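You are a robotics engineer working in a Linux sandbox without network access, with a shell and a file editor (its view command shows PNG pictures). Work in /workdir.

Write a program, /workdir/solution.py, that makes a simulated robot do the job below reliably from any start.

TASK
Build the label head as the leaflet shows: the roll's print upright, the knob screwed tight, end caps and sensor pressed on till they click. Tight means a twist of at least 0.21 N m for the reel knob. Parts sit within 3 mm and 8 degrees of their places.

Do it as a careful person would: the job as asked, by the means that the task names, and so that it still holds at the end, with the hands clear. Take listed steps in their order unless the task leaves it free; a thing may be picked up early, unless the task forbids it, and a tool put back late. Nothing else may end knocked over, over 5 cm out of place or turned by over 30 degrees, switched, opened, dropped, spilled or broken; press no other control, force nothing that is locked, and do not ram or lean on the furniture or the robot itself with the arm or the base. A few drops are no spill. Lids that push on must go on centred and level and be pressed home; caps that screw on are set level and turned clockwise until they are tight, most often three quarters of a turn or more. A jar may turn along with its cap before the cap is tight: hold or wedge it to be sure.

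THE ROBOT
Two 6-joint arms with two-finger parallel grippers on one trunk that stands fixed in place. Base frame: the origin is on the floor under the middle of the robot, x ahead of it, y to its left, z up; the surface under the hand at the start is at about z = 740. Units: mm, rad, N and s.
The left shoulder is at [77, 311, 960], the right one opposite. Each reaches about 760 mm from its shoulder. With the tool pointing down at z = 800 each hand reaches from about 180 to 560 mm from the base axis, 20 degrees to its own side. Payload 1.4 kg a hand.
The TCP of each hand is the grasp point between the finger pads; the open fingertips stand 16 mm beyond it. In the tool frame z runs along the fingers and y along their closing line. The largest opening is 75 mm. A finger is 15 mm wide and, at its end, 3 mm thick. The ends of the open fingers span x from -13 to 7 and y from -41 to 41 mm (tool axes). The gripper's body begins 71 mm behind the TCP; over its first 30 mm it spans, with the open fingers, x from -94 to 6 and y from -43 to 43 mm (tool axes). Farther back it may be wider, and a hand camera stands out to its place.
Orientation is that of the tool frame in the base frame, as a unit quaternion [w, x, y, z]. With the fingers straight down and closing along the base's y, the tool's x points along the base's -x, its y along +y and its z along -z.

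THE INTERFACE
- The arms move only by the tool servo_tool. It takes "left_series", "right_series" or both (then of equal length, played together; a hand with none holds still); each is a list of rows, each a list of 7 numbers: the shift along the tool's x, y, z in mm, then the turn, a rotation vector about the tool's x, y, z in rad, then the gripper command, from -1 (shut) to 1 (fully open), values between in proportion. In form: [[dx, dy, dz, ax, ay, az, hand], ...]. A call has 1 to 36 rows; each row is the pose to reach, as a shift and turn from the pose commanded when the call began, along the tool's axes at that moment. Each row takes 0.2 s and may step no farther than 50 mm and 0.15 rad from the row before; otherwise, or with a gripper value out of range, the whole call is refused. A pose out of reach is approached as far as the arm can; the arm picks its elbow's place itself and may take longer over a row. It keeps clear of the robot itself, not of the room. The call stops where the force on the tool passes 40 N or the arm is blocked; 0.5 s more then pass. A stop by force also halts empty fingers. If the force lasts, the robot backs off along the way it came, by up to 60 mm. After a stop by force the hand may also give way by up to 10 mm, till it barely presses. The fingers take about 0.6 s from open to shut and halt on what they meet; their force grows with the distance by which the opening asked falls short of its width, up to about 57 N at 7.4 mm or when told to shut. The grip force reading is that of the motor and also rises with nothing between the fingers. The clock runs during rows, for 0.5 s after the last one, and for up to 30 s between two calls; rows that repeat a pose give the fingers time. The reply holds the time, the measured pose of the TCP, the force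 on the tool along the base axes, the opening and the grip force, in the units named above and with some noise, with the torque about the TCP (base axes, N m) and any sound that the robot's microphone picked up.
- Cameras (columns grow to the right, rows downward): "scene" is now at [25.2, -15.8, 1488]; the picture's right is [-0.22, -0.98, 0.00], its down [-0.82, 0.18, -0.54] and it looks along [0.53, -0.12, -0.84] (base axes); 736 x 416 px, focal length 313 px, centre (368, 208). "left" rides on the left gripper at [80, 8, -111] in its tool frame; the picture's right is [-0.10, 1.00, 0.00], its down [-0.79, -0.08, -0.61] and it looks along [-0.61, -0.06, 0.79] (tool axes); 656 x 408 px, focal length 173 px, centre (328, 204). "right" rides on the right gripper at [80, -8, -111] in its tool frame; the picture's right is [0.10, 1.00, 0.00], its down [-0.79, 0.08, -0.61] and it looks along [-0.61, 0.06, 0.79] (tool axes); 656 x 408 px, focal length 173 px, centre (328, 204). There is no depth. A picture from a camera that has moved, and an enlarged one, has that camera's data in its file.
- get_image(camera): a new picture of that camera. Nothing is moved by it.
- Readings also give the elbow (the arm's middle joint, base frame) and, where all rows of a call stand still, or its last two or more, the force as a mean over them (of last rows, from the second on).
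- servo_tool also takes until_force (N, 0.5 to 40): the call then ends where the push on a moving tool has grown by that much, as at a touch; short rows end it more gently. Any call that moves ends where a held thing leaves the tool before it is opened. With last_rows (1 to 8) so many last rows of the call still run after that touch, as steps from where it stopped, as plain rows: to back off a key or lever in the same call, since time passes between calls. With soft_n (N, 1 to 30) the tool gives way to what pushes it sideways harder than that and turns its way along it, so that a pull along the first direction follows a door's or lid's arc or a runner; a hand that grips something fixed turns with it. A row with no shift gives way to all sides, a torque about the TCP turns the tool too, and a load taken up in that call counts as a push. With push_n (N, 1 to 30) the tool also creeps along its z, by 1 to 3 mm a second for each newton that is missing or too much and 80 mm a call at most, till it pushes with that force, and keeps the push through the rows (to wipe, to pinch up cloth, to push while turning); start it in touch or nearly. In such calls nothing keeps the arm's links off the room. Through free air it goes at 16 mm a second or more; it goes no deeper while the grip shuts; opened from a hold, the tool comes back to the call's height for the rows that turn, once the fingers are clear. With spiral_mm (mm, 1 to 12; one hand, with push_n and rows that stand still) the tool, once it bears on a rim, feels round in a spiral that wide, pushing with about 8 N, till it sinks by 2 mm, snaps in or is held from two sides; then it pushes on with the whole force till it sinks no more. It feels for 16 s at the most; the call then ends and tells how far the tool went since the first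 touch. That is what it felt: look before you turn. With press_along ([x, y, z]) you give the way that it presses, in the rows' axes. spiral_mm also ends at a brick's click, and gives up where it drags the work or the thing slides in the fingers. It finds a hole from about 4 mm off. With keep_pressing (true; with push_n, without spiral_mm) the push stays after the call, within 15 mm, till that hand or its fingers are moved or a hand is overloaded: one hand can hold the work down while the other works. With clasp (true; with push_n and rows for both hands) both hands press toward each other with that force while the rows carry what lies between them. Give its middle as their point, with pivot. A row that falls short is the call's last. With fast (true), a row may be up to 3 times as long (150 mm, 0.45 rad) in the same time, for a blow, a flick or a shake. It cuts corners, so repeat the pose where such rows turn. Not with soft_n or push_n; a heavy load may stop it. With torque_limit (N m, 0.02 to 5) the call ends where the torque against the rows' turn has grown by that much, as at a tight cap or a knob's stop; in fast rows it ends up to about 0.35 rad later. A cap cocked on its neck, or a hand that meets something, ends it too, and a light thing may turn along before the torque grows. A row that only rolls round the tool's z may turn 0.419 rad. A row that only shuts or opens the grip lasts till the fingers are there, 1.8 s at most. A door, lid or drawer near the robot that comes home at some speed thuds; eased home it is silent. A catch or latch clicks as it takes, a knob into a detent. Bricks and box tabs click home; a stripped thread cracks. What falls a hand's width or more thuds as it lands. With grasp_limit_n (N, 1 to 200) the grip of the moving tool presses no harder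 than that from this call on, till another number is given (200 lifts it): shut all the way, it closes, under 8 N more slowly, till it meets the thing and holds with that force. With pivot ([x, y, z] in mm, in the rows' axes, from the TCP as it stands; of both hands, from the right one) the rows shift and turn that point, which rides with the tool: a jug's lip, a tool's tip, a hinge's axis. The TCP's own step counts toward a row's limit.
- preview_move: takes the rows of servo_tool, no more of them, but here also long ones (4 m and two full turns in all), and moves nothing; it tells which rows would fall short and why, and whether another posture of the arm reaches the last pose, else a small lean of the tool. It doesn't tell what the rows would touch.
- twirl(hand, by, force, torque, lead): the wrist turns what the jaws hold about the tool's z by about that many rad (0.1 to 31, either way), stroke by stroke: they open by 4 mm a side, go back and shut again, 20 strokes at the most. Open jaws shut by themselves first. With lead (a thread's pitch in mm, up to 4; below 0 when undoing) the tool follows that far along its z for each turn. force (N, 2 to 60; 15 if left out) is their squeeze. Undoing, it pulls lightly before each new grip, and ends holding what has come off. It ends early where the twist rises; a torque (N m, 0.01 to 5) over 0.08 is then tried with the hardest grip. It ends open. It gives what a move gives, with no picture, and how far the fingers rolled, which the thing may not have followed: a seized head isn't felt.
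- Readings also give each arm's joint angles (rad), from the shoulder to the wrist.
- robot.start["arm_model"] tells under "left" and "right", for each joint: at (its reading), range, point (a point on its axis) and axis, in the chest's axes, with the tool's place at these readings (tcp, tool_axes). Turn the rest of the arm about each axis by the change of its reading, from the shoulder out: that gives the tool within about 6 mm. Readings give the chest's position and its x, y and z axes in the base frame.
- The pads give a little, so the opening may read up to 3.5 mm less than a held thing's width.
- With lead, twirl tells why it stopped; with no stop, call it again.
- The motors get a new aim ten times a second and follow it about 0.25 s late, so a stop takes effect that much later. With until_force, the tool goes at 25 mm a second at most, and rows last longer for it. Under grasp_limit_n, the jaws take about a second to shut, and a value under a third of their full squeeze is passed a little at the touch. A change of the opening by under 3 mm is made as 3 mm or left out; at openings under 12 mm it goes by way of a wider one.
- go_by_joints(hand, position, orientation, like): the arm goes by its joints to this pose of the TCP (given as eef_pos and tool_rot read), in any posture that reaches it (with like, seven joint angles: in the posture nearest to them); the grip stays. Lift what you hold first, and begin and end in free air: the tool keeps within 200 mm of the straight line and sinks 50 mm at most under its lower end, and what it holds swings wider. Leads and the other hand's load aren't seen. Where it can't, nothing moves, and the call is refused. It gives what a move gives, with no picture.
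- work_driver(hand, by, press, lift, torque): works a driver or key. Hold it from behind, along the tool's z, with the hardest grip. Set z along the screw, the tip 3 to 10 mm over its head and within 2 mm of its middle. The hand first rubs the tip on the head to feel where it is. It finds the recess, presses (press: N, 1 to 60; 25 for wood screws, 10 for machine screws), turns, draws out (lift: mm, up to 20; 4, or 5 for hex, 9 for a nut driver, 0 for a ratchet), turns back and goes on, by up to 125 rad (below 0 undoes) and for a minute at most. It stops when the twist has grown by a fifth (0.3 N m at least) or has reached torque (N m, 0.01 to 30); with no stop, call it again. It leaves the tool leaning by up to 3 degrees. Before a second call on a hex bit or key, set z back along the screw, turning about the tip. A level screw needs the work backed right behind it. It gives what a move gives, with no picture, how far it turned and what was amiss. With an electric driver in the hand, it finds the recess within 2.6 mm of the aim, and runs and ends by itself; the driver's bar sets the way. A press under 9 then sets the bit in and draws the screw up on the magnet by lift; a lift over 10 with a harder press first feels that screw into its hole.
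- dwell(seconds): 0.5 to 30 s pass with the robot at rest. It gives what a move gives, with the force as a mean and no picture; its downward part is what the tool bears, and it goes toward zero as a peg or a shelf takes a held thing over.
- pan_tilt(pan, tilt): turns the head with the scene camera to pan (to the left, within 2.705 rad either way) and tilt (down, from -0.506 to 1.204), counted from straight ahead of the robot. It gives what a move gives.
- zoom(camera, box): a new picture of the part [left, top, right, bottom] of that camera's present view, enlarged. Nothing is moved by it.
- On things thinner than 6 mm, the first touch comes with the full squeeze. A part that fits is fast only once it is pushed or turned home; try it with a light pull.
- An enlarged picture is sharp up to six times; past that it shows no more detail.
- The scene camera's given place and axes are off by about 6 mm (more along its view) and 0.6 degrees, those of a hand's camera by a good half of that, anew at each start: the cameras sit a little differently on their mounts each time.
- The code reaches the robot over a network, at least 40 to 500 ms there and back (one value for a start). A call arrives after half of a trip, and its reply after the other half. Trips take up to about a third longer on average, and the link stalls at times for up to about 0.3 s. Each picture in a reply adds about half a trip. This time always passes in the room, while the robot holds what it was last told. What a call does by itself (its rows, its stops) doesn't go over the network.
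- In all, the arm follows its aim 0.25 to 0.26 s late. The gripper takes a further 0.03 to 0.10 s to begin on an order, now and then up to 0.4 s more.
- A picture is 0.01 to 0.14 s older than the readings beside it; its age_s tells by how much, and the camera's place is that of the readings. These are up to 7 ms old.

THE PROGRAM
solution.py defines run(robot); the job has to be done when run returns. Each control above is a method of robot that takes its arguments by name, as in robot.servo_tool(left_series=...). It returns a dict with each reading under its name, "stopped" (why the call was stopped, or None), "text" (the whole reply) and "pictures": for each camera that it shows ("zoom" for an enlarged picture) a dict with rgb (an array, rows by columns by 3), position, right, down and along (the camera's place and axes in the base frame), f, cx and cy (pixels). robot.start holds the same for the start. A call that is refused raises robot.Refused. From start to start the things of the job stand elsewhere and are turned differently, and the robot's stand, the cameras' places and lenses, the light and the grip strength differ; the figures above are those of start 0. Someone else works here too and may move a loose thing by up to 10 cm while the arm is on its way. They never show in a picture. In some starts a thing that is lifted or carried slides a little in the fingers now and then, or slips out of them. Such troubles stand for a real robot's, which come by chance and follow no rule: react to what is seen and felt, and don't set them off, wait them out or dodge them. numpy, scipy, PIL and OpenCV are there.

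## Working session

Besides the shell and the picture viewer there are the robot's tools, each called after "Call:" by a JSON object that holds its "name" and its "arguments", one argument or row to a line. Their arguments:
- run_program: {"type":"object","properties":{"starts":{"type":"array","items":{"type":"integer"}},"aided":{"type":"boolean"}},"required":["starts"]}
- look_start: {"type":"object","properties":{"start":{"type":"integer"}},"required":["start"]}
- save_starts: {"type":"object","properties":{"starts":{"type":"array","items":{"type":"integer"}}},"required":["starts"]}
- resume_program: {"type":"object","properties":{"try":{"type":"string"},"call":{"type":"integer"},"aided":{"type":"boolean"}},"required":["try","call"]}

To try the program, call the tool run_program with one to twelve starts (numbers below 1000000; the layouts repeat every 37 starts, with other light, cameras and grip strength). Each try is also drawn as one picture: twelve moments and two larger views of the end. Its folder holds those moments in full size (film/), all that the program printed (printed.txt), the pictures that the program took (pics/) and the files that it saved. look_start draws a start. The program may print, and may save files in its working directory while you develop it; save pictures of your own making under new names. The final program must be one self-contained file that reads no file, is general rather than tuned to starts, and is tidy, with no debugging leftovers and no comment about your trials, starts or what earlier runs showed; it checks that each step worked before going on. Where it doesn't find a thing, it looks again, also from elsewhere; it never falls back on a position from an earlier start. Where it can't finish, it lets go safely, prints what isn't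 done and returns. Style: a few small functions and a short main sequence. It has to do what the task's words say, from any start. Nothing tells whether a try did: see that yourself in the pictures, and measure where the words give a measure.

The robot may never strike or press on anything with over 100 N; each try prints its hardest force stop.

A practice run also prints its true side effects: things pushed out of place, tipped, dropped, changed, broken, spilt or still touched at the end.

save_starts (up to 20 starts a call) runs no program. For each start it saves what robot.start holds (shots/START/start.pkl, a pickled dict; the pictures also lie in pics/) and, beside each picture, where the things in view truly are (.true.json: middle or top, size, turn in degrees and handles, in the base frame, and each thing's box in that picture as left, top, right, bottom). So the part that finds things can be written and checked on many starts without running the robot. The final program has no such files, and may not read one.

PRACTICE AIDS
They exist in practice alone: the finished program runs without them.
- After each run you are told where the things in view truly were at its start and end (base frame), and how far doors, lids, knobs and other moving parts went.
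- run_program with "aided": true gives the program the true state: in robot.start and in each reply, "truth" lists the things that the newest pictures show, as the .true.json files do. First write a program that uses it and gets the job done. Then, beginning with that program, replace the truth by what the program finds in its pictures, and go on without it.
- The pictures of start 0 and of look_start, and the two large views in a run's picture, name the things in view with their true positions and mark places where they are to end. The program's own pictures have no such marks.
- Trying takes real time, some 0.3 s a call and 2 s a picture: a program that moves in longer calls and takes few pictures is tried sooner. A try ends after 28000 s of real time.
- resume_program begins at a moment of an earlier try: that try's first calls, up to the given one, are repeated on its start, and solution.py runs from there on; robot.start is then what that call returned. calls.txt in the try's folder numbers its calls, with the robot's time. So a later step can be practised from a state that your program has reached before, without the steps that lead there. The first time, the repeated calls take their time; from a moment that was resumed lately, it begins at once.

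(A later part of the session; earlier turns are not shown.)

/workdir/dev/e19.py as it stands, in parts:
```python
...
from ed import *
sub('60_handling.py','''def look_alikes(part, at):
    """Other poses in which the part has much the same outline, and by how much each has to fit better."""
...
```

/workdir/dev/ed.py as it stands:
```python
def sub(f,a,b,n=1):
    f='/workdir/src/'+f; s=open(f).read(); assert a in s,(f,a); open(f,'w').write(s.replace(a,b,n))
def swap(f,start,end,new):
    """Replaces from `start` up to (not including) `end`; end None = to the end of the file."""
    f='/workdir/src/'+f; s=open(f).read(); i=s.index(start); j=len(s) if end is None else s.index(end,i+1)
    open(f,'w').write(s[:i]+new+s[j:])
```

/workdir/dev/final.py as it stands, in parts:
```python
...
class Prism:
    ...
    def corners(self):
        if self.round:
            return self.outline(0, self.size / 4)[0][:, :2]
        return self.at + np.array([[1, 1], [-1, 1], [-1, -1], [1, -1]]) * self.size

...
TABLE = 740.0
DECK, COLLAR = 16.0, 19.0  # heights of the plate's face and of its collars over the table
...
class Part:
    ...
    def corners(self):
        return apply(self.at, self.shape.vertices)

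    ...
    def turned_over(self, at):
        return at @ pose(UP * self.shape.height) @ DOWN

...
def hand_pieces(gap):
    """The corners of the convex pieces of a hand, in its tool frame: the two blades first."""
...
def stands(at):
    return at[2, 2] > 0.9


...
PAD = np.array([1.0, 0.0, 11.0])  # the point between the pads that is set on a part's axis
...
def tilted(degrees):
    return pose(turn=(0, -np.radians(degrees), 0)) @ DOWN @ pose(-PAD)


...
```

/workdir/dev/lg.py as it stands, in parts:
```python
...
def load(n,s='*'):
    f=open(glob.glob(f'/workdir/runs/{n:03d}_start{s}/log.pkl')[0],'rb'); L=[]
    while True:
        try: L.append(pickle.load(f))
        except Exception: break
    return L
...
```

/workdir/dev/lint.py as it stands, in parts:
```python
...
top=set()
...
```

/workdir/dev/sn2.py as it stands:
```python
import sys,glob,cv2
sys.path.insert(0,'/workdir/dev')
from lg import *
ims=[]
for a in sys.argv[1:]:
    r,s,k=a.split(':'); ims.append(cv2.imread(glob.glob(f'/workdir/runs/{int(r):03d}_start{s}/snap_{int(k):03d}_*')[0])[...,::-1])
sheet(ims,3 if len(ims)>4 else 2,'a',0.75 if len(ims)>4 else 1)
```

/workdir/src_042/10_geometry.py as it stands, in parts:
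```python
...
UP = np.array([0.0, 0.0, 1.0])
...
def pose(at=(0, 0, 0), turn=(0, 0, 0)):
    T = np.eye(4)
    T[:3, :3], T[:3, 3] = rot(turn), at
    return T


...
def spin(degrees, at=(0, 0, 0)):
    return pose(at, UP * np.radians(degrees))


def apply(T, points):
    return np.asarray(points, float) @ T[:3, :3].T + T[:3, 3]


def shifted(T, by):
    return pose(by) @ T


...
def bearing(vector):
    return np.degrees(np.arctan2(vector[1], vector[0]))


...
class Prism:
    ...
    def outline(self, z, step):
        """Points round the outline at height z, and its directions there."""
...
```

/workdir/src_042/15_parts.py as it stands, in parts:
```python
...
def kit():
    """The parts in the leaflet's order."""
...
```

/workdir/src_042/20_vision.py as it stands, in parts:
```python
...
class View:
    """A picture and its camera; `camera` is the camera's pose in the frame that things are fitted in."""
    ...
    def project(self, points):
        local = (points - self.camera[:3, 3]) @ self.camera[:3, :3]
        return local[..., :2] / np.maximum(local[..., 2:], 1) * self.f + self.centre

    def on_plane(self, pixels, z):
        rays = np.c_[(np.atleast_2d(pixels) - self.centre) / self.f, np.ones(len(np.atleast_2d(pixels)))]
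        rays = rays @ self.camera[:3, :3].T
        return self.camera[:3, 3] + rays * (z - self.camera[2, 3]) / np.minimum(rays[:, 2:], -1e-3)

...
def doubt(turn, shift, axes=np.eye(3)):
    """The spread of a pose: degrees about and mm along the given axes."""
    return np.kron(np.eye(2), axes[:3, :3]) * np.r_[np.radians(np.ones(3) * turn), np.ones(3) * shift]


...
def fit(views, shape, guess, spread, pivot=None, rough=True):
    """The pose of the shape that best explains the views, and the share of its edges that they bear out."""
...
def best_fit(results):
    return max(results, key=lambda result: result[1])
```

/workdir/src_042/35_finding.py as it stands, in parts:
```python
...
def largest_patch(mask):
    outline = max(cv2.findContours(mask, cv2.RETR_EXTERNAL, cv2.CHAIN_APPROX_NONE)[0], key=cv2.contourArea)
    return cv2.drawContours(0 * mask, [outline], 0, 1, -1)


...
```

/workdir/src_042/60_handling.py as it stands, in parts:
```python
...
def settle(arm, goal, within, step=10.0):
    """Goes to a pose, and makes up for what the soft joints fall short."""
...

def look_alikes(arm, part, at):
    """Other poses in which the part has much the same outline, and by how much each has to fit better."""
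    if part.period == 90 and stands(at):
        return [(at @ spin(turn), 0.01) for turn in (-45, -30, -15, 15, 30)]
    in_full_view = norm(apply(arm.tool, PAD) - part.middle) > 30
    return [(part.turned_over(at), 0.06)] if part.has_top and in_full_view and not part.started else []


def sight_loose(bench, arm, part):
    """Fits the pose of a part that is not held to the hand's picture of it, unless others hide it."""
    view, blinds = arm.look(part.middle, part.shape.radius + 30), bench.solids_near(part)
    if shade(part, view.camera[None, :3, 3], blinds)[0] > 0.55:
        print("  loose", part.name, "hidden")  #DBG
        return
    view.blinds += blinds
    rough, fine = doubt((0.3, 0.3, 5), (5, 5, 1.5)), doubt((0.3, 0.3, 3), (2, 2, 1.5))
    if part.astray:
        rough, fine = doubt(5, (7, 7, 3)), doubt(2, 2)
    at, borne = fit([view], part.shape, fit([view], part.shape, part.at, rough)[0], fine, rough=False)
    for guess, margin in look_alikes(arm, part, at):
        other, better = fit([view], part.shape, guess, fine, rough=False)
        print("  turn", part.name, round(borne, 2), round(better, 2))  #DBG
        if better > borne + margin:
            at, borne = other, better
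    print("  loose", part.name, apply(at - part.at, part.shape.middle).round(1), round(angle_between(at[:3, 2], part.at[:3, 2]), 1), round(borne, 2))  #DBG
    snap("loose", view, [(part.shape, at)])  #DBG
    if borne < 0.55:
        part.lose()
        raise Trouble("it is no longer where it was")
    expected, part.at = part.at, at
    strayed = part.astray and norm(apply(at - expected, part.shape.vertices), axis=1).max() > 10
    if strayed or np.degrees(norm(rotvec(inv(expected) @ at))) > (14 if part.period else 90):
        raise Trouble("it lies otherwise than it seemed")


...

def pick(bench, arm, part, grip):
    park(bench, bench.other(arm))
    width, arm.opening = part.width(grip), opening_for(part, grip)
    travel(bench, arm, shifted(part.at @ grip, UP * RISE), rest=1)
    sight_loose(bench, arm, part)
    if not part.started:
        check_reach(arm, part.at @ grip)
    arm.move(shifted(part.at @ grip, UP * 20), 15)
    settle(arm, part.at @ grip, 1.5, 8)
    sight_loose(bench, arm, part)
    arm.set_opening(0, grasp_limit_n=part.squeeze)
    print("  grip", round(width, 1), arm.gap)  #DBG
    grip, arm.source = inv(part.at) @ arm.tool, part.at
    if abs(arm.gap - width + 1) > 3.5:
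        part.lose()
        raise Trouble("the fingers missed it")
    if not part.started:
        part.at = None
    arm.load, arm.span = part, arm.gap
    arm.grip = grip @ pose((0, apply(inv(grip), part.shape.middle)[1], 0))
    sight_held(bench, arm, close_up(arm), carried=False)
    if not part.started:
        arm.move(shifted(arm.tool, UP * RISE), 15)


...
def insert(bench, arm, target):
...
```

```bash
cd /workdir && python dev/sn2.py 44:5210:92 44:5210:93 44:5210:94 44:5210:96; cat dev/lg.py | head -40; cat dev/snap.py; cat dev/rp.py
```

```text
import pickle,glob,numpy as np,cv2
np.set_printoptions(precision=2,suppress=True,linewidth=200)
def load(n,s='*'):
    f=open(glob.glob(f'/workdir/runs/{n:03d}_start{s}/log.pkl')[0],'rb'); L=[]
    while True:
        try: L.append(pickle.load(f))
        except Exception: break
    return L
def pics(L): return [(i,k,p) for i,l in enumerate(L) for k,p in l[2].get('pictures',{}).items()]
def sheet(ims,cols,name,scale=1):
    H=max(m.shape[0] for m in ims);W=max(m.shape[1] for m in ims)
    rows=-(-len(ims)//cols);S=np.zeros((rows*H,cols*W,3),np.uint8)
    for i,m in enumerate(ims): S[i//cols*H:i//cols*H+m.shape[0],i%cols*W:i%cols*W+m.shape[1]]=m
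    if scale!=1: S=cv2.resize(S,None,fx=scale,fy=scale,interpolation=cv2.INTER_AREA)
    cv2.imwrite('/workdir/pics/'+name+'.png',S[...,::-1])
def plot(rows,name='a',W=1300,H=150):
    ims=[]
    for title,series in rows:
        im=np.full((H,W,3),255,np.uint8); lo=min(np.nanmin(s) for s in series); hi=max(np.nanmax(s) for s in series)+1e-9
        for s,c in zip(series,[(0,0,0),(255,0,0),(0,0,255),(0,160,0),(200,120,0)]):
            p=np.c_[50+np.arange(len(s))*(W-60)/max(1,len(s)-1),H-8-(np.array(s)-lo)/(hi-lo)*(H-16)].astype(np.int32)
            cv2.polylines(im,[p],False,c,1,cv2.LINE_AA)
            for q in p: cv2.circle(im,tuple(q),1,c,-1)
        cv2.putText(im,f'{hi:.1f}',(0,12),0,.4,(0,0,0));cv2.putText(im,f'{lo:.1f}',(0,H-4),0,.4,(0,0,0));cv2.putText(im,title,(0,H//2),0,.4,(0,0,200)); im[-1]=128
        ims.append(im)
    sheet(ims,1,name)

# ---- development pictures ----
np.set_printoptions(precision=2, suppress=True, linewidth=200)
_snaps = [0]
def snap(name, view, items, free=()):
    import copy
    im = view.rgb.copy()
    bare = copy.copy(view); bare.blinds = view.blinds[:6]
    for v, its, col in ((view, items, (255, 0, 255)), (bare, free, (255, 255, 0))):
        for shape, T in its:
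            pts, _ = v.visible_edges(shape, T, 400)
            for p in v.project(apply(T, pts)):
                cv2.circle(im, tuple(np.round(p * 8).astype(int)), 4, col, -1, cv2.LINE_AA, 3)
    _snaps[0] += 1
    cv2.putText(im, f"{_snaps[0]} {name}", (4, 16), 0, 0.6, (255, 255, 255), 2)
    cv2.imwrite(f"snap_{_snaps[0]:03d}_{name}.jpg", im[..., ::-1])
    print("    snap", _snaps[0], name, "call", _calls[0])
"""Replays a logged run offline through the present solution.py: rp.py RUN START [LAST]"""
import sys,os,pickle
run,start=int(sys.argv[1]),sys.argv[2]; last=int(sys.argv[3]) if len(sys.argv)>3 else 10**9
src=''.join(open(f'/workdir/src/{f}').read() for f in sorted(os.listdir('/workdir/src')) if f.endswith('.py'))
import types; m=types.ModuleType('sol'); sys.modules['sol']=m
exec(compile(src,'sol','exec'),m.__dict__); m.snap=lambda *a,**k:None
m.np.set_printoptions(precision=2,suppress=True,linewidth=200)
f=open(f'/workdir/runs/{run:03d}_start{start}/log.pkl','rb')
class R:
    class Refused(Exception): pass
    start=pickle.load(f)[2]; n=0
    def __getattr__(s,name):
        def call(**kw):
            s.n+=1
            try: l=pickle.load(f)
            except EOFError: print('END'); sys.exit()
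            if l[0]!=name or s.n>last: print('DIVERGED at',s.n,name,l[0]); sys.exit()
            return l[2]
        return call
if os.environ.get("PATCH"): exec(os.environ["PATCH"],m.__dict__)
m.run(R()); print('FINISHED')
```

View /workdir/pics/a.png

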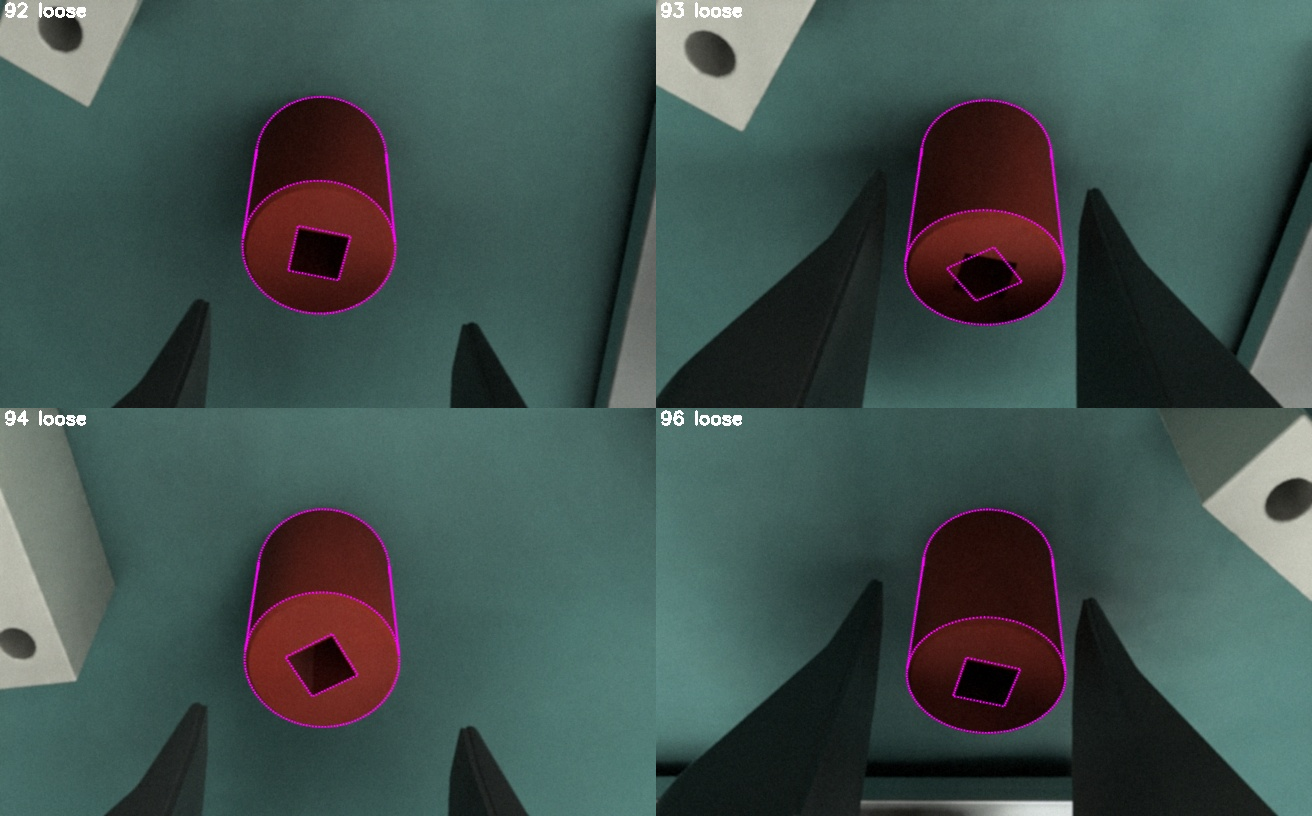

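```bash
cd /workdir && cat > dev/hole.py <<'EOF'
import sys,os,re,glob,types,pickle
sys.path.insert(0,'/workdir/dev')
src=''.join(open(f'/workdir/src/{f}').read() for f in sorted(os.listdir('/workdir/src')) if f.endswith('.py'))
m=types.ModuleType('sol'); sys.modules['sol']=m; exec(compile(src,'sol','exec'),m.__dict__); globals().update({k:v for k,v in m.__dict__.items() if not k.startswith('__')})
part=[p for p in kit() if p.period==90][0]
def contrast(view,at):
    hole=part.shape.prisms[-1].outline(part.shape.height+0.8,1.5)[0]
    inner,outer=(cv2.remap(view.smooth,np.float32(view.project(apply(at,hole*(k,k,1))))[None],None,cv2.INTER_LINEAR) for k in (0.87,1.13))
    return norm(inner-outer,axis=2).mean()
for d in sorted(glob.glob('/workdir/runs/04[14]_start*')+glob.glob('/workdir/runs/03[69]_start*')):
    t=open(d+'/printed.txt').read().splitlines(); want={}; at=None
    for i,l in enumerate(t):
        if l.startswith('  plan drive'): at=[float(x) for x in l.split('from [')[1].split(']')[0].split()]
        if l.startswith('  loose drive') and 'snap' in t[i+1] and at[2]<746: want[int(t[i+1].split()[-1])]=at
    f=open(d+'/log.pkl','rb'); out=[]
    for n in range(max(want,default=0)+1):
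        l=pickle.load(f)
        if n in want:
            view=View(l[2]['pictures']['zoom'])
            red=(view.rgb[...,0].astype(int)>1.7*view.rgb[...,1].astype(int)+5).astype(np.uint8)
            ys,xs=np.nonzero(largest_patch(red)); p=view.on_plane([[xs.mean(),ys.mean()]],761)[0]
            a=pose((p[0],p[1],740))
            a,b=best_fit(fit([view],part.shape,fit([view],part.shape,shifted(a,UP*z),doubt((2,2,1),(6,6,5)))[0],doubt((2,2,1),3),rough=False) for z in (-10,0,10))
            y=bearing(a[:,0]); turns=np.arange(-45,45,3); c=np.array([contrast(view,a@spin(k-y)) for k in turns]); k=c.argmax()
            far=abs((turns-turns[k]+45)%90-45)>14
            out.append(f'{turns[k]:4d}({c[k]:.0f}/{c[far].max():.0f})')
    print(d[14:],' '.join(out))
EOF
python dev/hole.py
```

```text
036_start20   39(132/86)   42(108/79)
036_start21   -3(96/69)   -3(73/56)
036_start22   27(86/58)   27(43/28)
036_start23  -12(102/67)  -12(66/47)
036_start24  -33(103/70)  -33(58/41)
036_start25  -27(158/110)  -30(142/97)   33(144/102)   30(110/75)  -12(166/111)  -15(120/85)   21(161/109)   18(133/91)  -18(149/96)  -18(118/77)
036_start26  -33(119/82)  -30(75/55)
039_start77  -36(92/58)  -36(58/38)
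039_start79  -21(126/81)  -21(95/62)Traceback (most recent call last):
  File "/workdir/dev/hole.py", line 21, in <module>
    ys,xs=np.nonzero(largest_patch(red)); p=view.on_plane([[xs.mean(),ys.mean()]],761)[0]
                     ~~~~~~~~~~~~~^^^^^
  File "sol", line 674, in largest_patch
ValueError: max() iterable argument is empty
```

```bash
cd /workdir && sed -i 's/^            ys,xs=np.nonzero/            if red.sum()<500: out.append("none"); continue\n            ys,xs=np.nonzero/' dev/hole.py && python dev/hole.py | tail -n +10
```

```text
039_start80 none   36(109/78)   36(64/52)
039_start82 
039_start83  -18(111/70)  -18(90/58)
039_start84  -36(116/82)  -33(91/73)
039_start86   39(96/67)   36(64/49)
039_start87   24(135/86)   24(99/66)
039_start88   -9(104/73)   12(25/24)
039_start90  -36(86/72)  -30(127/82)  -30(95/62)
039_start94   39(125/81)   39(101/66)
039_start99  -30(120/81)  -30(95/67)
041_start111  -12(120/80)  -12(103/69)
041_start112   42(78/58)  -45(46/36)
041_start113   33(125/82)   33(86/59)
041_start115  -36(139/86)  -36(121/78)    3(77/51)    6(45/34)
041_start118  -36(116/84)  -39(75/54)
041_start122   36(134/95)   36(104/74)
041_start126  -39(120/79)  -36(84/61)
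041_start128   21(52/42)   24(21/15)
041_start129  -21(138/95)  -18(114/80)
041_start130  -21(109/71)  -21(97/63)
041_start132   -3(104/74)   -3(68/53)
041_start133   27(96/68)   27(72/54)
044_start5210  -18(110/75)  -18(78/57)  -18(99/65)  -18(107/75)  -18(86/63)
044_start5217  -12(122/83)  -12(93/65)
044_start5218   42(82/58)   42(47/37)
```

```bash
cd /workdir && cat > dev/e20.py <<'EOF'
import sys; sys.path.insert(0,'/workdir/dev')
from ed import *
swap('60_handling.py','def look_alikes(','def sight_loose(','''def hole_contrast(view, part, at):
    """How much the picture differs between the two sides of the outline of the hole in the part's top."""
    hole = part.shape.prisms[-1]
    rings = [view.project(apply(at, hole.outline(hole.top, 1.5)[0] * (k, k, 1))) for k in (0.87, 1.13)]
    inner, outer = cv2.remap(view.smooth, np.float32(rings), None, cv2.INTER_LINEAR)
    return norm(inner - outer, axis=1).mean()


def tell_apart(view, part, at, borne, spread):
    """Chooses among the poses in which the part has much the same outline; gives the pose and how well it fits."""
    if part.period == 90 and stands(at):
        at = max((at @ spin(turn) for turn in range(-45, 45, 3)), key=lambda T: hole_contrast(view, part, T))
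        return fit([view], part.shape, at, spread, rough=False)
    if part.has_top and not part.started:
        other, better = fit([view], part.shape, part.turned_over(at), spread, rough=False)
        print("  turn", part.name, round(borne, 2), round(better, 2))  #DBG
        if better > borne + 0.06:
            return other, better
    return at, borne


''')
swap('60_handling.py','    for guess, margin in look_alikes(','    print("  loose", part.name, apply','''    if norm(apply(arm.tool, PAD) - part.middle) > 30:  # the fingers neither hide nor shade it
        at, borne = tell_apart(view, part, at, borne, fine)
''')
sub('60_handling.py','''def pick(bench''','''def taking_pose(part, grip):
    """The tool's pose for a grip, a little raised where the back of the hand would come near the table."""
    tool, floor = part.at @ grip, min(part.corners[:, 2].min(), TABLE + DECK)
    room = apply(tool, np.concatenate(hand_pieces(30)[2:]))[:, 2].min() - floor
    print("  room", round(room, 1))  #DBG
    return shifted(tool, UP * np.clip(7.5 - room, 0, 4.5))


def pick(bench''')
sub('60_handling.py','settle(arm, part.at @ grip, 1.5, 8)','settle(arm, taking_pose(part, grip), 1.5, 8)')
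EOF
python dev/e20.py && dev/final.sh | head -3 && python - <<'EOF'
import sys,types
m=types.ModuleType('sol'); sys.modules['sol']=m; exec(open('/workdir/dev/final.py').read(),m.__dict__)
from sol import *
for t in (-48,-45,-42,-39,-36,-33,-30,-24,0,48,54,60,63):
    T=pose(UP*8.8)@tilted(t); print(t,[round(apply(T,p)[:,2].min(),1) for p in hand_pieces(30)[::2]], round(apply(T,hand_pieces(30)[-1])[:,2].min(),1))
EOF
sed -n '/^def sight_loose/,/^def check_reach/p' src/60_handling.py
```

```text
1739 lines; longer than 120: []
undefined set()
shadows in steps_to {'k'}
-48 [np.float64(-0.8), np.float64(-14.3), np.float64(-14.3), np.float64(85.6)] 143.6
-45 [np.float64(1.0), np.float64(-8.2), np.float64(-8.2), np.float64(90.8)] 146.0
-42 [np.float64(1.1), np.float64(-2.0), np.float64(-2.0), np.float64(95.8)] 147.1
-39 [np.float64(1.1), np.float64(4.0), np.float64(4.2), np.float64(100.6)] 147.9
-36 [np.float64(1.2), np.float64(8.8), np.float64(10.4), np.float64(105.1)] 148.3
-33 [np.float64(1.3), np.float64(11.9), np.float64(16.6), np.float64(109.3)] 148.3
-30 [np.float64(1.5), np.float64(14.4), np.float64(22.8), np.float64(113.3)] 147.9
-24 [np.float64(1.8), np.float64(19.4), np.float64(35.0), np.float64(120.3)] 146.0
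0 [np.float64(3.8), np.float64(37.8), np.float64(79.8), np.float64(135.8)] 123.8
48 [np.float64(1.0), np.float64(23.7), np.float64(51.8), np.float64(35.1)] 24.1
54 [np.float64(1.0), np.float64(21.0), np.float64(45.7), np.float64(19.5)] 6.4
60 [np.float64(1.1), np.float64(18.1), np.float64(39.1), np.float64(3.9)] -11.2
63 [np.float64(1.2), np.float64(16.6), np.float64(35.7), np.float64(-3.9)] -19.9
def sight_loose(bench, arm, part):
    """Fits the pose of a part that is not held to the hand's picture of it, unless others hide it."""
    view, blinds = arm.look(part.middle, part.shape.radius + 30), bench.solids_near(part)
    if shade(part, view.camera[None, :3, 3], blinds)[0] > 0.55:
        print("  loose", part.name, "hidden")  #DBG
        return
    view.blinds += blinds
    rough, fine = doubt((0.3, 0.3, 5), (5, 5, 1.5)), doubt((0.3, 0.3, 3), (2, 2, 1.5))
    if part.astray:
        rough, fine = doubt(5, (7, 7, 3)), doubt(2, 2)
    at, borne = fit([view], part.shape, fit([view], part.shape, part.at, rough)[0], fine, rough=False)
    if norm(apply(arm.tool, PAD) - part.middle) > 30:  # the fingers neither hide nor shade it
        at, borne = tell_apart(view, part, at, borne, fine)
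    print("  loose", part.name, apply(at - part.at, part.shape.middle).round(1), round(angle_between(at[:3, 2], part.at[:3, 2]), 1), round(borne, 2))  #DBG
    snap("loose", view, [(part.shape, at)])  #DBG
    if borne < 0.55:
        part.lose()
        raise Trouble("it is no longer where it was")
    expected, part.at = part.at, at
    strayed = part.astray and norm(apply(at - expected, part.shape.vertices), axis=1).max() > 10
    if strayed or np.degrees(norm(rotvec(inv(expected) @ at))) > (14 if part.period else 90):
        raise Trouble("it lies otherwise than it seemed")


def check_reach(arm, tool):
```

```bash
cd /workdir && cat > dev/e21.py <<'EOF'
import sys; sys.path.insert(0,'/workdir/dev')
from ed import *
swap('60_handling.py','def taking_pose(','def pick(bench','''def taking_pose(part, grip):
    """The tool's pose for a grip, raised where the back corners of the fingers' ends would meet the table."""
    tool, floor = part.at @ grip, min(part.corners[:, 2].min(), TABLE + DECK)
    print("  raise", round(max(floor - apply(tool, (-13, 0, 16))[2], 0), 1))  #DBG
    return shifted(tool, UP * max(floor - apply(tool, (-13, 0, 16))[2], 0))


''')
EOF
python dev/e21.py && dev/final.sh | head -2 && dev/mk.sh && (time python dev/rp.py 44 5210 445 | grep "drive\|DIVERGED\|Another\|raise\|Error" | tail -22 | cut -c1-140)
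```

```text
1738 lines; longer than 120: []
undefined set()
  seek drive roller [ 391. -284.  760.] 0.95 [ 389. -283.  740.] 1.0
  access later drive roller 0
  raise 0
  raise 0
  raise 0
Another try (reel disc): it is no longer where it was.
  raise 0
  raise 0
  raise 0
  raise 0
  raise 0
  raise 0
  raise 0
  raise 0
  plan drive roller right tilt 6 6 h 18 cost 1.0 0.0 from [ 389. -283.  740.] to [429. -24. 759.]
  loose drive roller [ 0.1 -2.  -2.9] 0.7 0.9
  raise 0
  loose drive roller [0.2 0.4 0.1] 0.1 0.92
Another try (drive roller): the fingers missed it.
DIVERGED at 438 servo_tool pan_tilt
real	1m20.816s
user	1m15.850s
sys	0m0.514s
```

Call:
{"name": "run_program", "arguments": {
  "starts": [5994,5995,5999,6002,6005,6008,6011,6012,6013,6014,6018,6024]
}}

```text
start 5994: the program ran to its end; ended at 1145 s after 576 calls; force stops 0; side effects: none; picture: runs/045_start5994/film.png
truly, at the start (base frame, mm): label head plate middle [509.0, -111.0, 786.0], turned -89.0 degrees; reel hub middle [367.0, 202.0, 762.0], turned -20.0 degrees; narrow label roll middle [510.0, 292.0, 760.0], turned 60.0 degrees; reel disc middle [496.0, 153.0, 747.0], turned -140.0 degrees; guide roller middle [583.0, 234.0, 761.0], turned 54.0 degrees; guide roller middle [724.0, 263.0, 761.0], turned 53.0 degrees; drive roller middle [356.0, 33.0, 761.0], turned -13.0 degrees; card core middle [657.0, -253.0, 761.0], turned -80.0 degrees; peel block middle [378.0, -218.0, 761.0], turned 116.0 degrees; reel knob middle [301.0, 353.0, 748.0], turned 13.0 degrees; end cap middle [595.0, 179.0, 747.0], turned -128.0 degrees; end cap middle [634.0, -348.0, 747.0], turned 135.0 degrees; gap sensor middle [299.0, -360.0, 749.0], turned -36.0 degrees
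truly, at the end (base frame, mm): label head plate middle [509.0, -110.0, 786.0], turned -89.0 degrees; reel hub middle [527.0, -20.0, 781.0], turned 38.0 degrees; narrow label roll middle [526.0, -20.0, 782.0], turned 98.0 degrees; reel disc middle [528.0, -20.0, 811.0], turned -91.0 degrees; guide roller middle [463.0, -81.0, 780.0], turned 61.0 degrees; guide roller middle [549.0, -98.0, 780.0], turned 24.0 degrees; drive roller middle [534.0, -155.0, 780.0], turned 91.0 degrees; card core middle [547.0, -215.0, 780.0], turned -122.0 degrees; peel block middle [466.0, -211.0, 777.0], turned -88.0 degrees; reel knob middle [527.0, -20.0, 827.0], turned 170.0 degrees; end cap middle [463.0, -81.0, 808.0], turned 178.0 degrees; end cap middle [549.0, -98.0, 808.0], turned 95.0 degrees; gap sensor middle [464.0, -141.0, 780.0], turned 90.0 degrees
...................................................................................................................................................................................................................................................................................................................................................................................................................................................................................................................................................................................................................................................................................................................................................................................................................................................................................................................................................................................................................................................................................................................................................................................................................................................................................................................................................................................................................................................................................................................................................................................................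................................................................................................................................................................................................................................................................................................................................................................................................................................................................................................................................................................................................................................................................................................................................................................................................................................................................................................................................................................................................

start 5995: the program ran to its end; ended at 1175 s after 699 calls; force stops 0; side effects: none; picture: runs/045_start5995/film.png
truly, at the start (base frame, mm): label head plate middle [571.0, 58.0, 786.0], turned -78.0 degrees; reel hub middle [646.0, 406.0, 762.0], turned 5.0 degrees; narrow label roll middle [441.0, 288.0, 760.0], turned -156.0 degrees; reel disc middle [383.0, 1.0, 747.0], turned 155.0 degrees; guide roller middle [712.0, 90.0, 761.0], turned -103.0 degrees; guide roller middle [378.0, 90.0, 761.0], turned 125.0 degrees; drive roller middle [438.0, -261.0, 761.0], turned -50.0 degrees; card core middle [638.0, -345.0, 761.0], turned 161.0 degrees; peel block middle [588.0, -264.0, 761.0], turned 86.0 degrees; reel knob middle [430.0, 133.0, 748.0], turned 139.0 degrees; end cap middle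 [562.0, -429.0, 747.0], turned -60.0 degrees; gap sensor middle [480.0, -374.0, 749.0], turned 155.0 degrees
truly, at the end (base frame, mm): label head plate middle [571.0, 58.0, 786.0], turned -78.0 degrees; reel hub middle [572.0, 150.0, 781.0], turned -99.0 degrees; narrow label roll middle [572.0, 150.0, 782.0], turned -122.0 degrees; reel disc middle [572.0, 150.0, 811.0], turned -130.0 degrees; guide roller middle [521.0, 78.0, 780.0], turned 100.0 degrees; guide roller middle [608.0, 77.0, 780.0], turned 36.0 degrees; drive roller middle [605.0, 19.0, 780.0], turned 12.0 degrees; card core middle [628.0, -38.0, 780.0], turned -161.0 degrees; peel block middle [548.0, -49.0, 777.0], turned 102.0 degrees; reel knob middle [573.0, 150.0, 827.0], turned 36.0 degrees; end cap middle [521.0, 78.0, 808.0], turned -162.0 degrees; end cap middle [608.0, 78.0, 808.0], turned 117.0 degrees; gap sensor middle [533.0, 19.0, 780.0], turned 102.0 degrees
..........................................................................................................................................................................................................................................................................................................................................................................................................................................................................................................................................................................................................................................................................................................................................................................................................................................................................................................................................................................................................................................................................................................................................................................................................................................................................................................................................................................................................................................................................................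.........................................................................................................................................................................................................................................................................................................................................................................................................................................................................................................................................................................................................................................................................................................................................................................................................................................................................................................................................................................................................................................................................................................

start 5999: the program ran to its end; ended at 943 s after 538 calls; force stops 0; side effects: none; picture: runs/045_start5999/film.png
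truly, at the start (base frame, mm): label head plate middle [417.0, -19.0, 786.0], turned -89.0 degrees; reel hub middle [483.0, 379.0, 762.0], turned -174.0 degrees; narrow label roll middle [261.0, -8.0, 760.0], turned 75.0 degrees; reel disc middle [270.0, 162.0, 747.0], turned 81.0 degrees; guide roller middle [432.0, 214.0, 761.0], turned 12.0 degrees; guide roller middle [265.0, 84.0, 761.0], turned -113.0 degrees; drive roller middle [532.0, -304.0, 761.0], turned 162.0 degrees; card core middle [347.0, -205.0, 761.0], turned 166.0 degrees; peel block middle [540.0, -14.0, 761.0], turned -14.0 degrees; reel knob middle [297.0, 287.0, 748.0], turned -120.0 degrees; end cap middle [309.0, -125.0, 747.0], turned -59.0 degrees; end cap middle [368.0, -432.0, 747.0], turned 39.0 degrees; gap sensor middle [466.0, -262.0, 749.0], turned -2.0 degrees; label head leaflet middle [757.0, -37.0, 873.0], turned -71.0 degrees
truly, at the end (base frame, mm): label head plate middle [418.0, -18.0, 786.0], turned -90.0 degrees; reel hub middle [438.0, 71.0, 781.0], turned 72.0 degrees; narrow label roll middle [438.0, 71.0, 782.0], turned 85.0 degrees; reel disc middle [437.0, 72.0, 811.0], turned 77.0 degrees; guide roller middle [373.0, 11.0, 780.0], turned -97.0 degrees; guide roller middle [458.0, -6.0, 780.0], turned 132.0 degrees; drive roller middle [443.0, -63.0, 780.0], turned -179.0 degrees; card core middle [455.0, -123.0, 780.0], turned 166.0 degrees; peel block middle [374.0, -119.0, 777.0], turned -90.0 degrees; reel knob middle [438.0, 72.0, 827.0], turned 109.0 degrees; end cap middle [373.0, 11.0, 808.0], turned -6.0 degrees; end cap middle [458.0, -6.0, 808.0], turned 29.0 degrees; gap sensor middle [374.0, -49.0, 780.0], turned -90.0 degrees
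................................................................................................................................................................................................................................................................................................................................................................................................................................................................................................................................................................................................................................................................................................................................................................................................................................................................................................................................................................................................................................................................................................................................................................................................................................................................................................................................................................................................................................................................................................................................................................................................................................................................................................................................................................................................................................................................................................................................................................................................................................................................................................................................................................................................................................................................................................................................................................................................................................................................................................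...................................................................................................

start 6002: the program ran to its end; ended at 1086 s after 612 calls; force stops 0; side effects: none; picture: runs/045_start6002/film.png
truly, at the start (base frame, mm): label head plate middle [372.0, -82.0, 786.0], turned 88.0 degrees; reel hub middle [292.0, 156.0, 762.0], turned 35.0 degrees; narrow label roll middle [473.0, 252.0, 760.0], turned -178.0 degrees; reel disc middle [532.0, -12.0, 747.0], turned 96.0 degrees; guide roller middle [260.0, -168.0, 761.0], turned -60.0 degrees; guide roller middle [475.0, 153.0, 761.0], turned -4.0 degrees; drive roller middle [552.0, -397.0, 761.0], turned -74.0 degrees; card core middle [459.0, -401.0, 761.0], turned 10.0 degrees; peel block middle [219.0, -407.0, 761.0], turned 134.0 degrees; reel knob middle [498.0, 91.0, 748.0], turned 117.0 degrees; end cap middle [537.0, -182.0, 747.0], turned 179.0 degrees; end cap middle [221.0, -335.0, 747.0], turned 154.0 degrees; gap sensor middle [276.0, -301.0, 749.0], turned -14.0 degrees
truly, at the end (base frame, mm): label head plate middle [398.0, -131.0, 786.0], turned 88.0 degrees; reel hub middle [374.0, -219.0, 781.0], turned 163.0 degrees; narrow label roll middle [374.0, -219.0, 782.0], turned -112.0 degrees; reel disc middle [374.0, -220.0, 811.0], turned 178.0 degrees; guide roller middle [358.0, -141.0, 780.0], turned -55.0 degrees; guide roller middle [442.0, -163.0, 780.0], turned 28.0 degrees; drive roller middle [375.0, -85.0, 780.0], turned -3.0 degrees; card core middle [367.0, -23.0, 780.0], turned 71.0 degrees; peel block middle [447.0, -33.0, 777.0], turned -93.0 degrees; reel knob middle [374.0, -220.0, 827.0], turned 131.0 degrees; end cap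 middle [441.0, -163.0, 808.0], turned 165.0 degrees; end cap middle [357.0, -141.0, 808.0], turned -57.0 degrees; gap sensor middle [444.0, -103.0, 780.0], turned -93.0 degrees
..............................................................................................................................................................................................................................................................................................................................................................................................................................................................................................................................................................................................................................................................................................................................................................................................................................................................................................................................................................................................................................................................................................................................................................................................................................................................................................................................................................................................................................................................................................................................................................................................................................................................................................................................................................................................................................................................................................................................................................................................................................................................................................................................................................................................................................................................................................................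.....................................................................................................................................................................................................................................................................................

start 6005: the program ran to its end; ended at 1198 s after 625 calls; force stops 0; side effects: none; picture: runs/045_start6005/film.png
truly, at the start (base frame, mm): label head plate middle [489.0, -83.0, 786.0], turned -162.0 degrees; reel hub middle [511.0, 302.0, 762.0], turned 13.0 degrees; narrow label roll middle [377.0, 316.0, 760.0], turned 170.0 degrees; reel disc middle [529.0, 133.0, 747.0], turned 116.0 degrees; guide roller middle [435.0, 79.0, 761.0], turned 14.0 degrees; guide roller middle [610.0, 81.0, 761.0], turned 140.0 degrees; drive roller middle [293.0, -121.0, 761.0], turned -56.0 degrees; card core middle [712.0, -248.0, 761.0], turned -7.0 degrees; peel block middle [399.0, -352.0, 761.0], turned 153.0 degrees; reel knob middle [640.0, 152.0, 748.0], turned -54.0 degrees; end cap middle [540.0, -312.0, 747.0], turned -36.0 degrees; end cap middle [464.0, -495.0, 747.0], turned -64.0 degrees; gap sensor middle [356.0, -285.0, 749.0], turned -15.0 degrees
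truly, at the end (base frame, mm): label head plate middle [489.0, -83.0, 786.0], turned -162.0 degrees; reel hub middle [580.0, -74.0, 781.0], turned 23.0 degrees; narrow label roll middle [581.0, -75.0, 782.0], turned 44.0 degrees; reel disc middle [580.0, -75.0, 811.0], turned 44.0 degrees; guide roller middle [504.0, -30.0, 780.0], turned 15.0 degrees; guide roller middle [512.0, -117.0, 780.0], turned 101.0 degrees; drive roller middle [454.0, -120.0, 780.0], turned -162.0 degrees; card core middle [398.0, -150.0, 780.0], turned -56.0 degrees; peel block middle [379.0, -71.0, 777.0], turned -162.0 degrees; reel knob middle [581.0, -75.0, 827.0], turned -117.0 degrees; end cap middle [504.0, -31.0, 808.0], turned -46.0 degrees; end cap middle [512.0, -117.0, 808.0], turned 158.0 degrees; gap sensor middle [447.0, -49.0, 780.0], turned -163.0 degrees
.............................................................................................................................................................................................................................................................................................................................................................................................................................................................................................................................................................................................................................................................................................................................................................................................................................................................................................................................................................................................................................................................................................................................................................................................................................................................................................................................................................................................................................................................................................................................................................................................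......................................................................................................................................................................................................................................................................................................................................................................................................................................................................................................................................................................................................................................................................................................................................................................................................................................................................................................................................................................................................

start 6008: the program ran to its end; ended at 1056 s after 602 calls; force stops 0; side effects: none; picture: runs/045_start6008/film.png
truly, at the start (base frame, mm): label head plate middle [472.0, -101.0, 786.0], turned -12.0 degrees; reel hub middle [411.0, 352.0, 762.0], turned -51.0 degrees; narrow label roll middle [624.0, 254.0, 760.0], turned -32.0 degrees; reel disc middle [475.0, 91.0, 747.0], turned 123.0 degrees; guide roller middle [344.0, 222.0, 761.0], turned -10.0 degrees; guide roller middle [578.0, 29.0, 761.0], turned -109.0 degrees; drive roller middle [665.0, -143.0, 761.0], turned -9.0 degrees; card core middle [424.0, -418.0, 761.0], turned -116.0 degrees; peel block middle [680.0, -62.0, 761.0], turned -105.0 degrees; reel knob middle [677.0, 119.0, 748.0], turned -179.0 degrees; end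 cap middle [329.0, -244.0, 747.0], turned -17.0 degrees; end cap middle [548.0, -404.0, 747.0], turned -137.0 degrees; gap sensor middle [415.0, -345.0, 749.0], turned 28.0 degrees
truly, at the end (base frame, mm): label head plate middle [471.0, -101.0, 786.0], turned -12.0 degrees; reel hub middle [387.0, -63.0, 781.0], turned 66.0 degrees; narrow label roll middle [387.0, -63.0, 782.0], turned -69.0 degrees; reel disc middle [387.0, -62.0, 811.0], turned 70.0 degrees; guide roller middle [432.0, -138.0, 780.0], turned -128.0 degrees; guide roller middle [469.0, -59.0, 780.0], turned -92.0 degrees; drive roller middle [521.0, -86.0, 780.0], turned 80.0 degrees; card core middle [583.0, -88.0, 780.0], turned -154.0 degrees; peel block middle [560.0, -167.0, 777.0], turned -12.0 degrees; reel knob middle [388.0, -63.0, 827.0], turned 152.0 degrees; end cap middle [468.0, -59.0, 808.0], turned 8.0 degrees; end cap middle [432.0, -139.0, 808.0], turned -48.0 degrees; gap sensor middle [491.0, -151.0, 780.0], turned -13.0 degrees
..........................................................................................................................................................................................................................................................................................................................................................................................................................................................................................................................................................................................................................................................................................................................................................................................................................................................................................................................................................................................................................................................................................................................................................................................................................................................................................................................................................................................................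.........................................................................................................................................................................................................................................................................................................................................................................................................................................................................................................................................................................................................................................................................................................................................................................................................................................................................................................................................................................................................................................................................................................................................................................................

start 6011: the program ran to its end; ended at 987 s after 516 calls; force stops 0; side effects: none; picture: runs/045_start6011/film.png
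truly, at the start (base frame, mm): label head plate middle [428.0, 239.0, 786.0], turned -90.0 degrees; reel hub middle [488.0, 593.0, 762.0], turned -27.0 degrees; narrow label roll middle [361.0, 523.0, 760.0], turned -48.0 degrees; reel disc middle [642.0, 371.0, 747.0], turned -84.0 degrees; guide roller middle [632.0, 211.0, 761.0], turned -97.0 degrees; guide roller middle [767.0, 372.0, 761.0], turned -30.0 degrees; drive roller middle [376.0, -173.0, 761.0], turned 107.0 degrees; card core middle [633.0, 44.0, 761.0], turned -144.0 degrees; peel block middle [432.0, -67.0, 761.0], turned -176.0 degrees; reel knob middle [315.0, 172.0, 748.0], turned 86.0 degrees; end cap middle [595.0, 162.0, 747.0], turned -92.0 degrees; end cap middle [535.0, -140.0, 747.0], turned 22.0 degrees; gap sensor middle [359.0, -270.0, 749.0], turned 149.0 degrees
truly, at the end (base frame, mm): label head plate middle [428.0, 239.0, 786.0], turned -90.0 degrees; reel hub middle [448.0, 329.0, 781.0], turned -42.0 degrees; narrow label roll middle [448.0, 329.0, 782.0], turned 161.0 degrees; reel disc middle [448.0, 329.0, 811.0], turned -143.0 degrees; guide roller middle [384.0, 269.0, 780.0], turned -170.0 degrees; guide roller middle [469.0, 251.0, 780.0], turned -100.0 degrees; drive roller middle [454.0, 195.0, 780.0], turned 90.0 degrees; card core middle [465.0, 133.0, 780.0], turned -159.0 degrees; peel block middle [384.0, 140.0, 777.0], turned 90.0 degrees; reel knob middle [448.0, 329.0, 827.0], turned -23.0 degrees; end cap middle [468.0, 251.0, 808.0], turned 73.0 degrees; end cap middle [383.0, 269.0, 808.0], turned -63.0 degrees; gap sensor middle [383.0, 209.0, 780.0], turned 90.0 degrees
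................................................................................................................................................................................................................................................................................................................................................................................................................................................................................................................................................................................................................................................................................................................................................................................................................................................................................................................................................................................................................................................................................................................................................................................................................................................................................................................................................................................................................................................................................................................................................................................................................................................................................................................................................................................................................................................................................................................................................................................................................................................................................................................................................................................................................................................................................................................................................................................................................................................................................................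...................................................................................................

start 6012: the program ran to its end; ended at 1179 s after 599 calls; force stops 0; side effects: none; picture: runs/045_start6012/film.png
truly, at the start (base frame, mm): label head plate middle [480.0, -50.0, 786.0], turned -90.0 degrees; reel hub middle [643.0, 49.0, 762.0], turned 110.0 degrees; narrow label roll middle [367.0, 302.0, 760.0], turned 59.0 degrees; reel disc middle [479.0, 365.0, 747.0], turned 21.0 degrees; guide roller middle [656.0, -55.0, 761.0], turned 78.0 degrees; guide roller middle [555.0, 227.0, 761.0], turned 21.0 degrees; drive roller middle [383.0, -242.0, 761.0], turned -17.0 degrees; card core middle [303.0, -449.0, 761.0], turned -163.0 degrees; peel block middle [320.0, -63.0, 761.0], turned 165.0 degrees; reel knob middle [398.0, 163.0, 748.0], turned 146.0 degrees; end cap middle [343.0, -155.0, 747.0], turned -56.0 degrees; end cap middle [464.0, -230.0, 747.0], turned -140.0 degrees; gap sensor middle [618.0, -200.0, 749.0], turned 67.0 degrees
truly, at the end (base frame, mm): label head plate middle [481.0, -50.0, 786.0], turned -90.0 degrees; reel hub middle [501.0, 40.0, 781.0], turned 45.0 degrees; narrow label roll middle [501.0, 39.0, 782.0], turned -50.0 degrees; reel disc middle [501.0, 39.0, 811.0], turned -84.0 degrees; guide roller middle [520.0, -38.0, 780.0], turned 65.0 degrees; guide roller middle [435.0, -20.0, 780.0], turned -9.0 degrees; drive roller middle [505.0, -96.0, 780.0], turned 0.0 degrees; card core middle [516.0, -156.0, 780.0], turned -90.0 degrees; peel block middle [435.0, -151.0, 777.0], turned -90.0 degrees; reel knob middle [501.0, 40.0, 827.0], turned -24.0 degrees; end cap middle [436.0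, -20.0, 808.0], turned -116.0 degrees; end cap middle [521.0, -39.0, 808.0], turned 120.0 degrees; gap sensor middle [435.0, -80.0, 780.0], turned -91.0 degrees
..............................................................................................................................................................................................................................................................................................................................................................................................................................................................................................................................................................................................................................................................................................................................................................................................................................................................................................................................................................................................................................................................................................................................................................................................................................................................................................................................................................................................................................................................................................................................................................................................................................................................................................................................................................................................................................................................................................................................................................................................................................................................................................................................................................................................................................................................................................................................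.....................................................................................................................................................................................................................................................................

start 6013: the program ran to its end; ended at 1006 s after 529 calls; force stops 0; side effects: none; picture: runs/045_start6013/film.png
truly, at the start (base frame, mm): label head plate middle [480.0, -150.0, 786.0], turned -90.0 degrees; reel hub middle [704.0, 180.0, 762.0], turned -33.0 degrees; narrow label roll middle [386.0, 41.0, 760.0], turned 80.0 degrees; reel disc middle [556.0, 73.0, 747.0], turned 20.0 degrees; guide roller middle [548.0, 169.0, 761.0], turned -25.0 degrees; guide roller middle [478.0, 22.0, 761.0], turned 101.0 degrees; drive roller middle [496.0, -353.0, 761.0], turned 157.0 degrees; card core middle [343.0, -268.0, 761.0], turned -131.0 degrees; peel block middle [341.0, -412.0, 761.0], turned 49.0 degrees; reel knob middle [348.0, -96.0, 748.0], turned 158.0 degrees; end cap middle [442.0, -346.0, 747.0], turned 18.0 degrees; gap sensor middle [541.0, -613.0, 749.0], turned -41.0 degrees
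truly, at the end (base frame, mm): label head plate middle [480.0, -150.0, 786.0], turned -90.0 degrees; reel hub middle [501.0, -60.0, 781.0], turned -144.0 degrees; narrow label roll middle [501.0, -61.0, 782.0], turned 30.0 degrees; reel disc middle [501.0, -59.0, 811.0], turned 44.0 degrees; guide roller middle [521.0, -138.0, 780.0], turned -132.0 degrees; guide roller middle [436.0, -120.0, 780.0], turned -31.0 degrees; drive roller middle [505.0, -195.0, 780.0], turned -90.0 degrees; card core middle [516.0, -256.0, 780.0], turned 157.0 degrees; peel block middle [435.0, -249.0, 777.0], turned 90.0 degrees; reel knob middle [500.0, -60.0, 827.0], turned 53.0 degrees; end cap middle [435.0, -119.0, 808.0], turned -124.0 degrees; end cap middle [520.0, -138.0, 808.0], turned -29.0 degrees; gap sensor middle [435.0, -179.0, 780.0], turned 89.0 degrees
...........................................................................................................................................................................................................................................................................................................................................................................................................................................................................................................................................................................................................................................................................................................................................................................................................................................................................................................................................................................................................................................................................................................................................................................................................................................................................................................................................................................................................................................................................................................................................................................................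........................................................................................................................................................................................................................................................................................................................................................................................................................................................................................................................................................................................................................................................................................................................................................................................................................................................................................................................................................................................................

start 6014: the program ran to its end; ended at 937 s after 543 calls; force stops 0; side effects: none; picture: runs/045_start6014/film.png
truly, at the start (base frame, mm): label head plate middle [334.0, -131.0, 786.0], turned -77.0 degrees; reel hub middle [444.0, 158.0, 762.0], turned -11.0 degrees; narrow label roll middle [396.0, 302.0, 760.0], turned -24.0 degrees; reel disc middle [570.0, -241.0, 747.0], turned -143.0 degrees; guide roller middle [466.0, -97.0, 761.0], turned -93.0 degrees; guide roller middle [584.0, 20.0, 761.0], turned -92.0 degrees; drive roller middle [304.0, -465.0, 761.0], turned -47.0 degrees; card core middle [459.0, -416.0, 761.0], turned -125.0 degrees; peel block middle [472.0, -301.0, 761.0], turned 108.0 degrees; reel knob middle [425.0, 384.0, 748.0], turned -32.0 degrees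; end cap middle [550.0, -359.0, 747.0], turned -61.0 degrees; end cap middle [439.0, -482.0, 747.0], turned 102.0 degrees; gap sensor middle [345.0, -375.0, 749.0], turned 120.0 degrees
truly, at the end (base frame, mm): label head plate middle [335.0, -131.0, 786.0], turned -77.0 degrees; reel hub middle [334.0, -38.0, 781.0], turned -35.0 degrees; narrow label roll middle [334.0, -39.0, 782.0], turned -75.0 degrees; reel disc middle [335.0, -39.0, 811.0], turned 54.0 degrees; guide roller middle [372.0, -110.0, 780.0], turned 146.0 degrees; guide roller middle [285.0, -112.0, 780.0], turned 176.0 degrees; drive roller middle [369.0, -169.0, 780.0], turned 12.0 degrees; card core middle [394.0, -226.0, 780.0], turned -138.0 degrees; peel block middle [313.0, -239.0, 777.0], turned -77.0 degrees; reel knob middle [335.0, -39.0, 827.0], turned -149.0 degrees; end cap middle [285.0, -111.0, 808.0], turned 156.0 degrees; end cap middle [372.0, -110.0, 808.0], turned 54.0 degrees; gap sensor middle [298.0, -170.0, 780.0], turned -78.0 degrees
...............................................................................................................................................................................................................................................................................................................................................................................................................................................................................................................................................................................................................................................................................................................................................................................................................................................................................................................................................................................................................................................................................................................................................................................................................................................................................................................................................................................................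....................................................................................................................................................................................................................................................................................................................................................................................................................................................................................................................................................................................................................................................................................................................................................................................................................................................................................................................................................................................................................................................................................................................................................................................................

start 6018: the program ran to its end; ended at 1356 s after 657 calls; force stops 0; side effects: none; picture: runs/045_start6018/film.png
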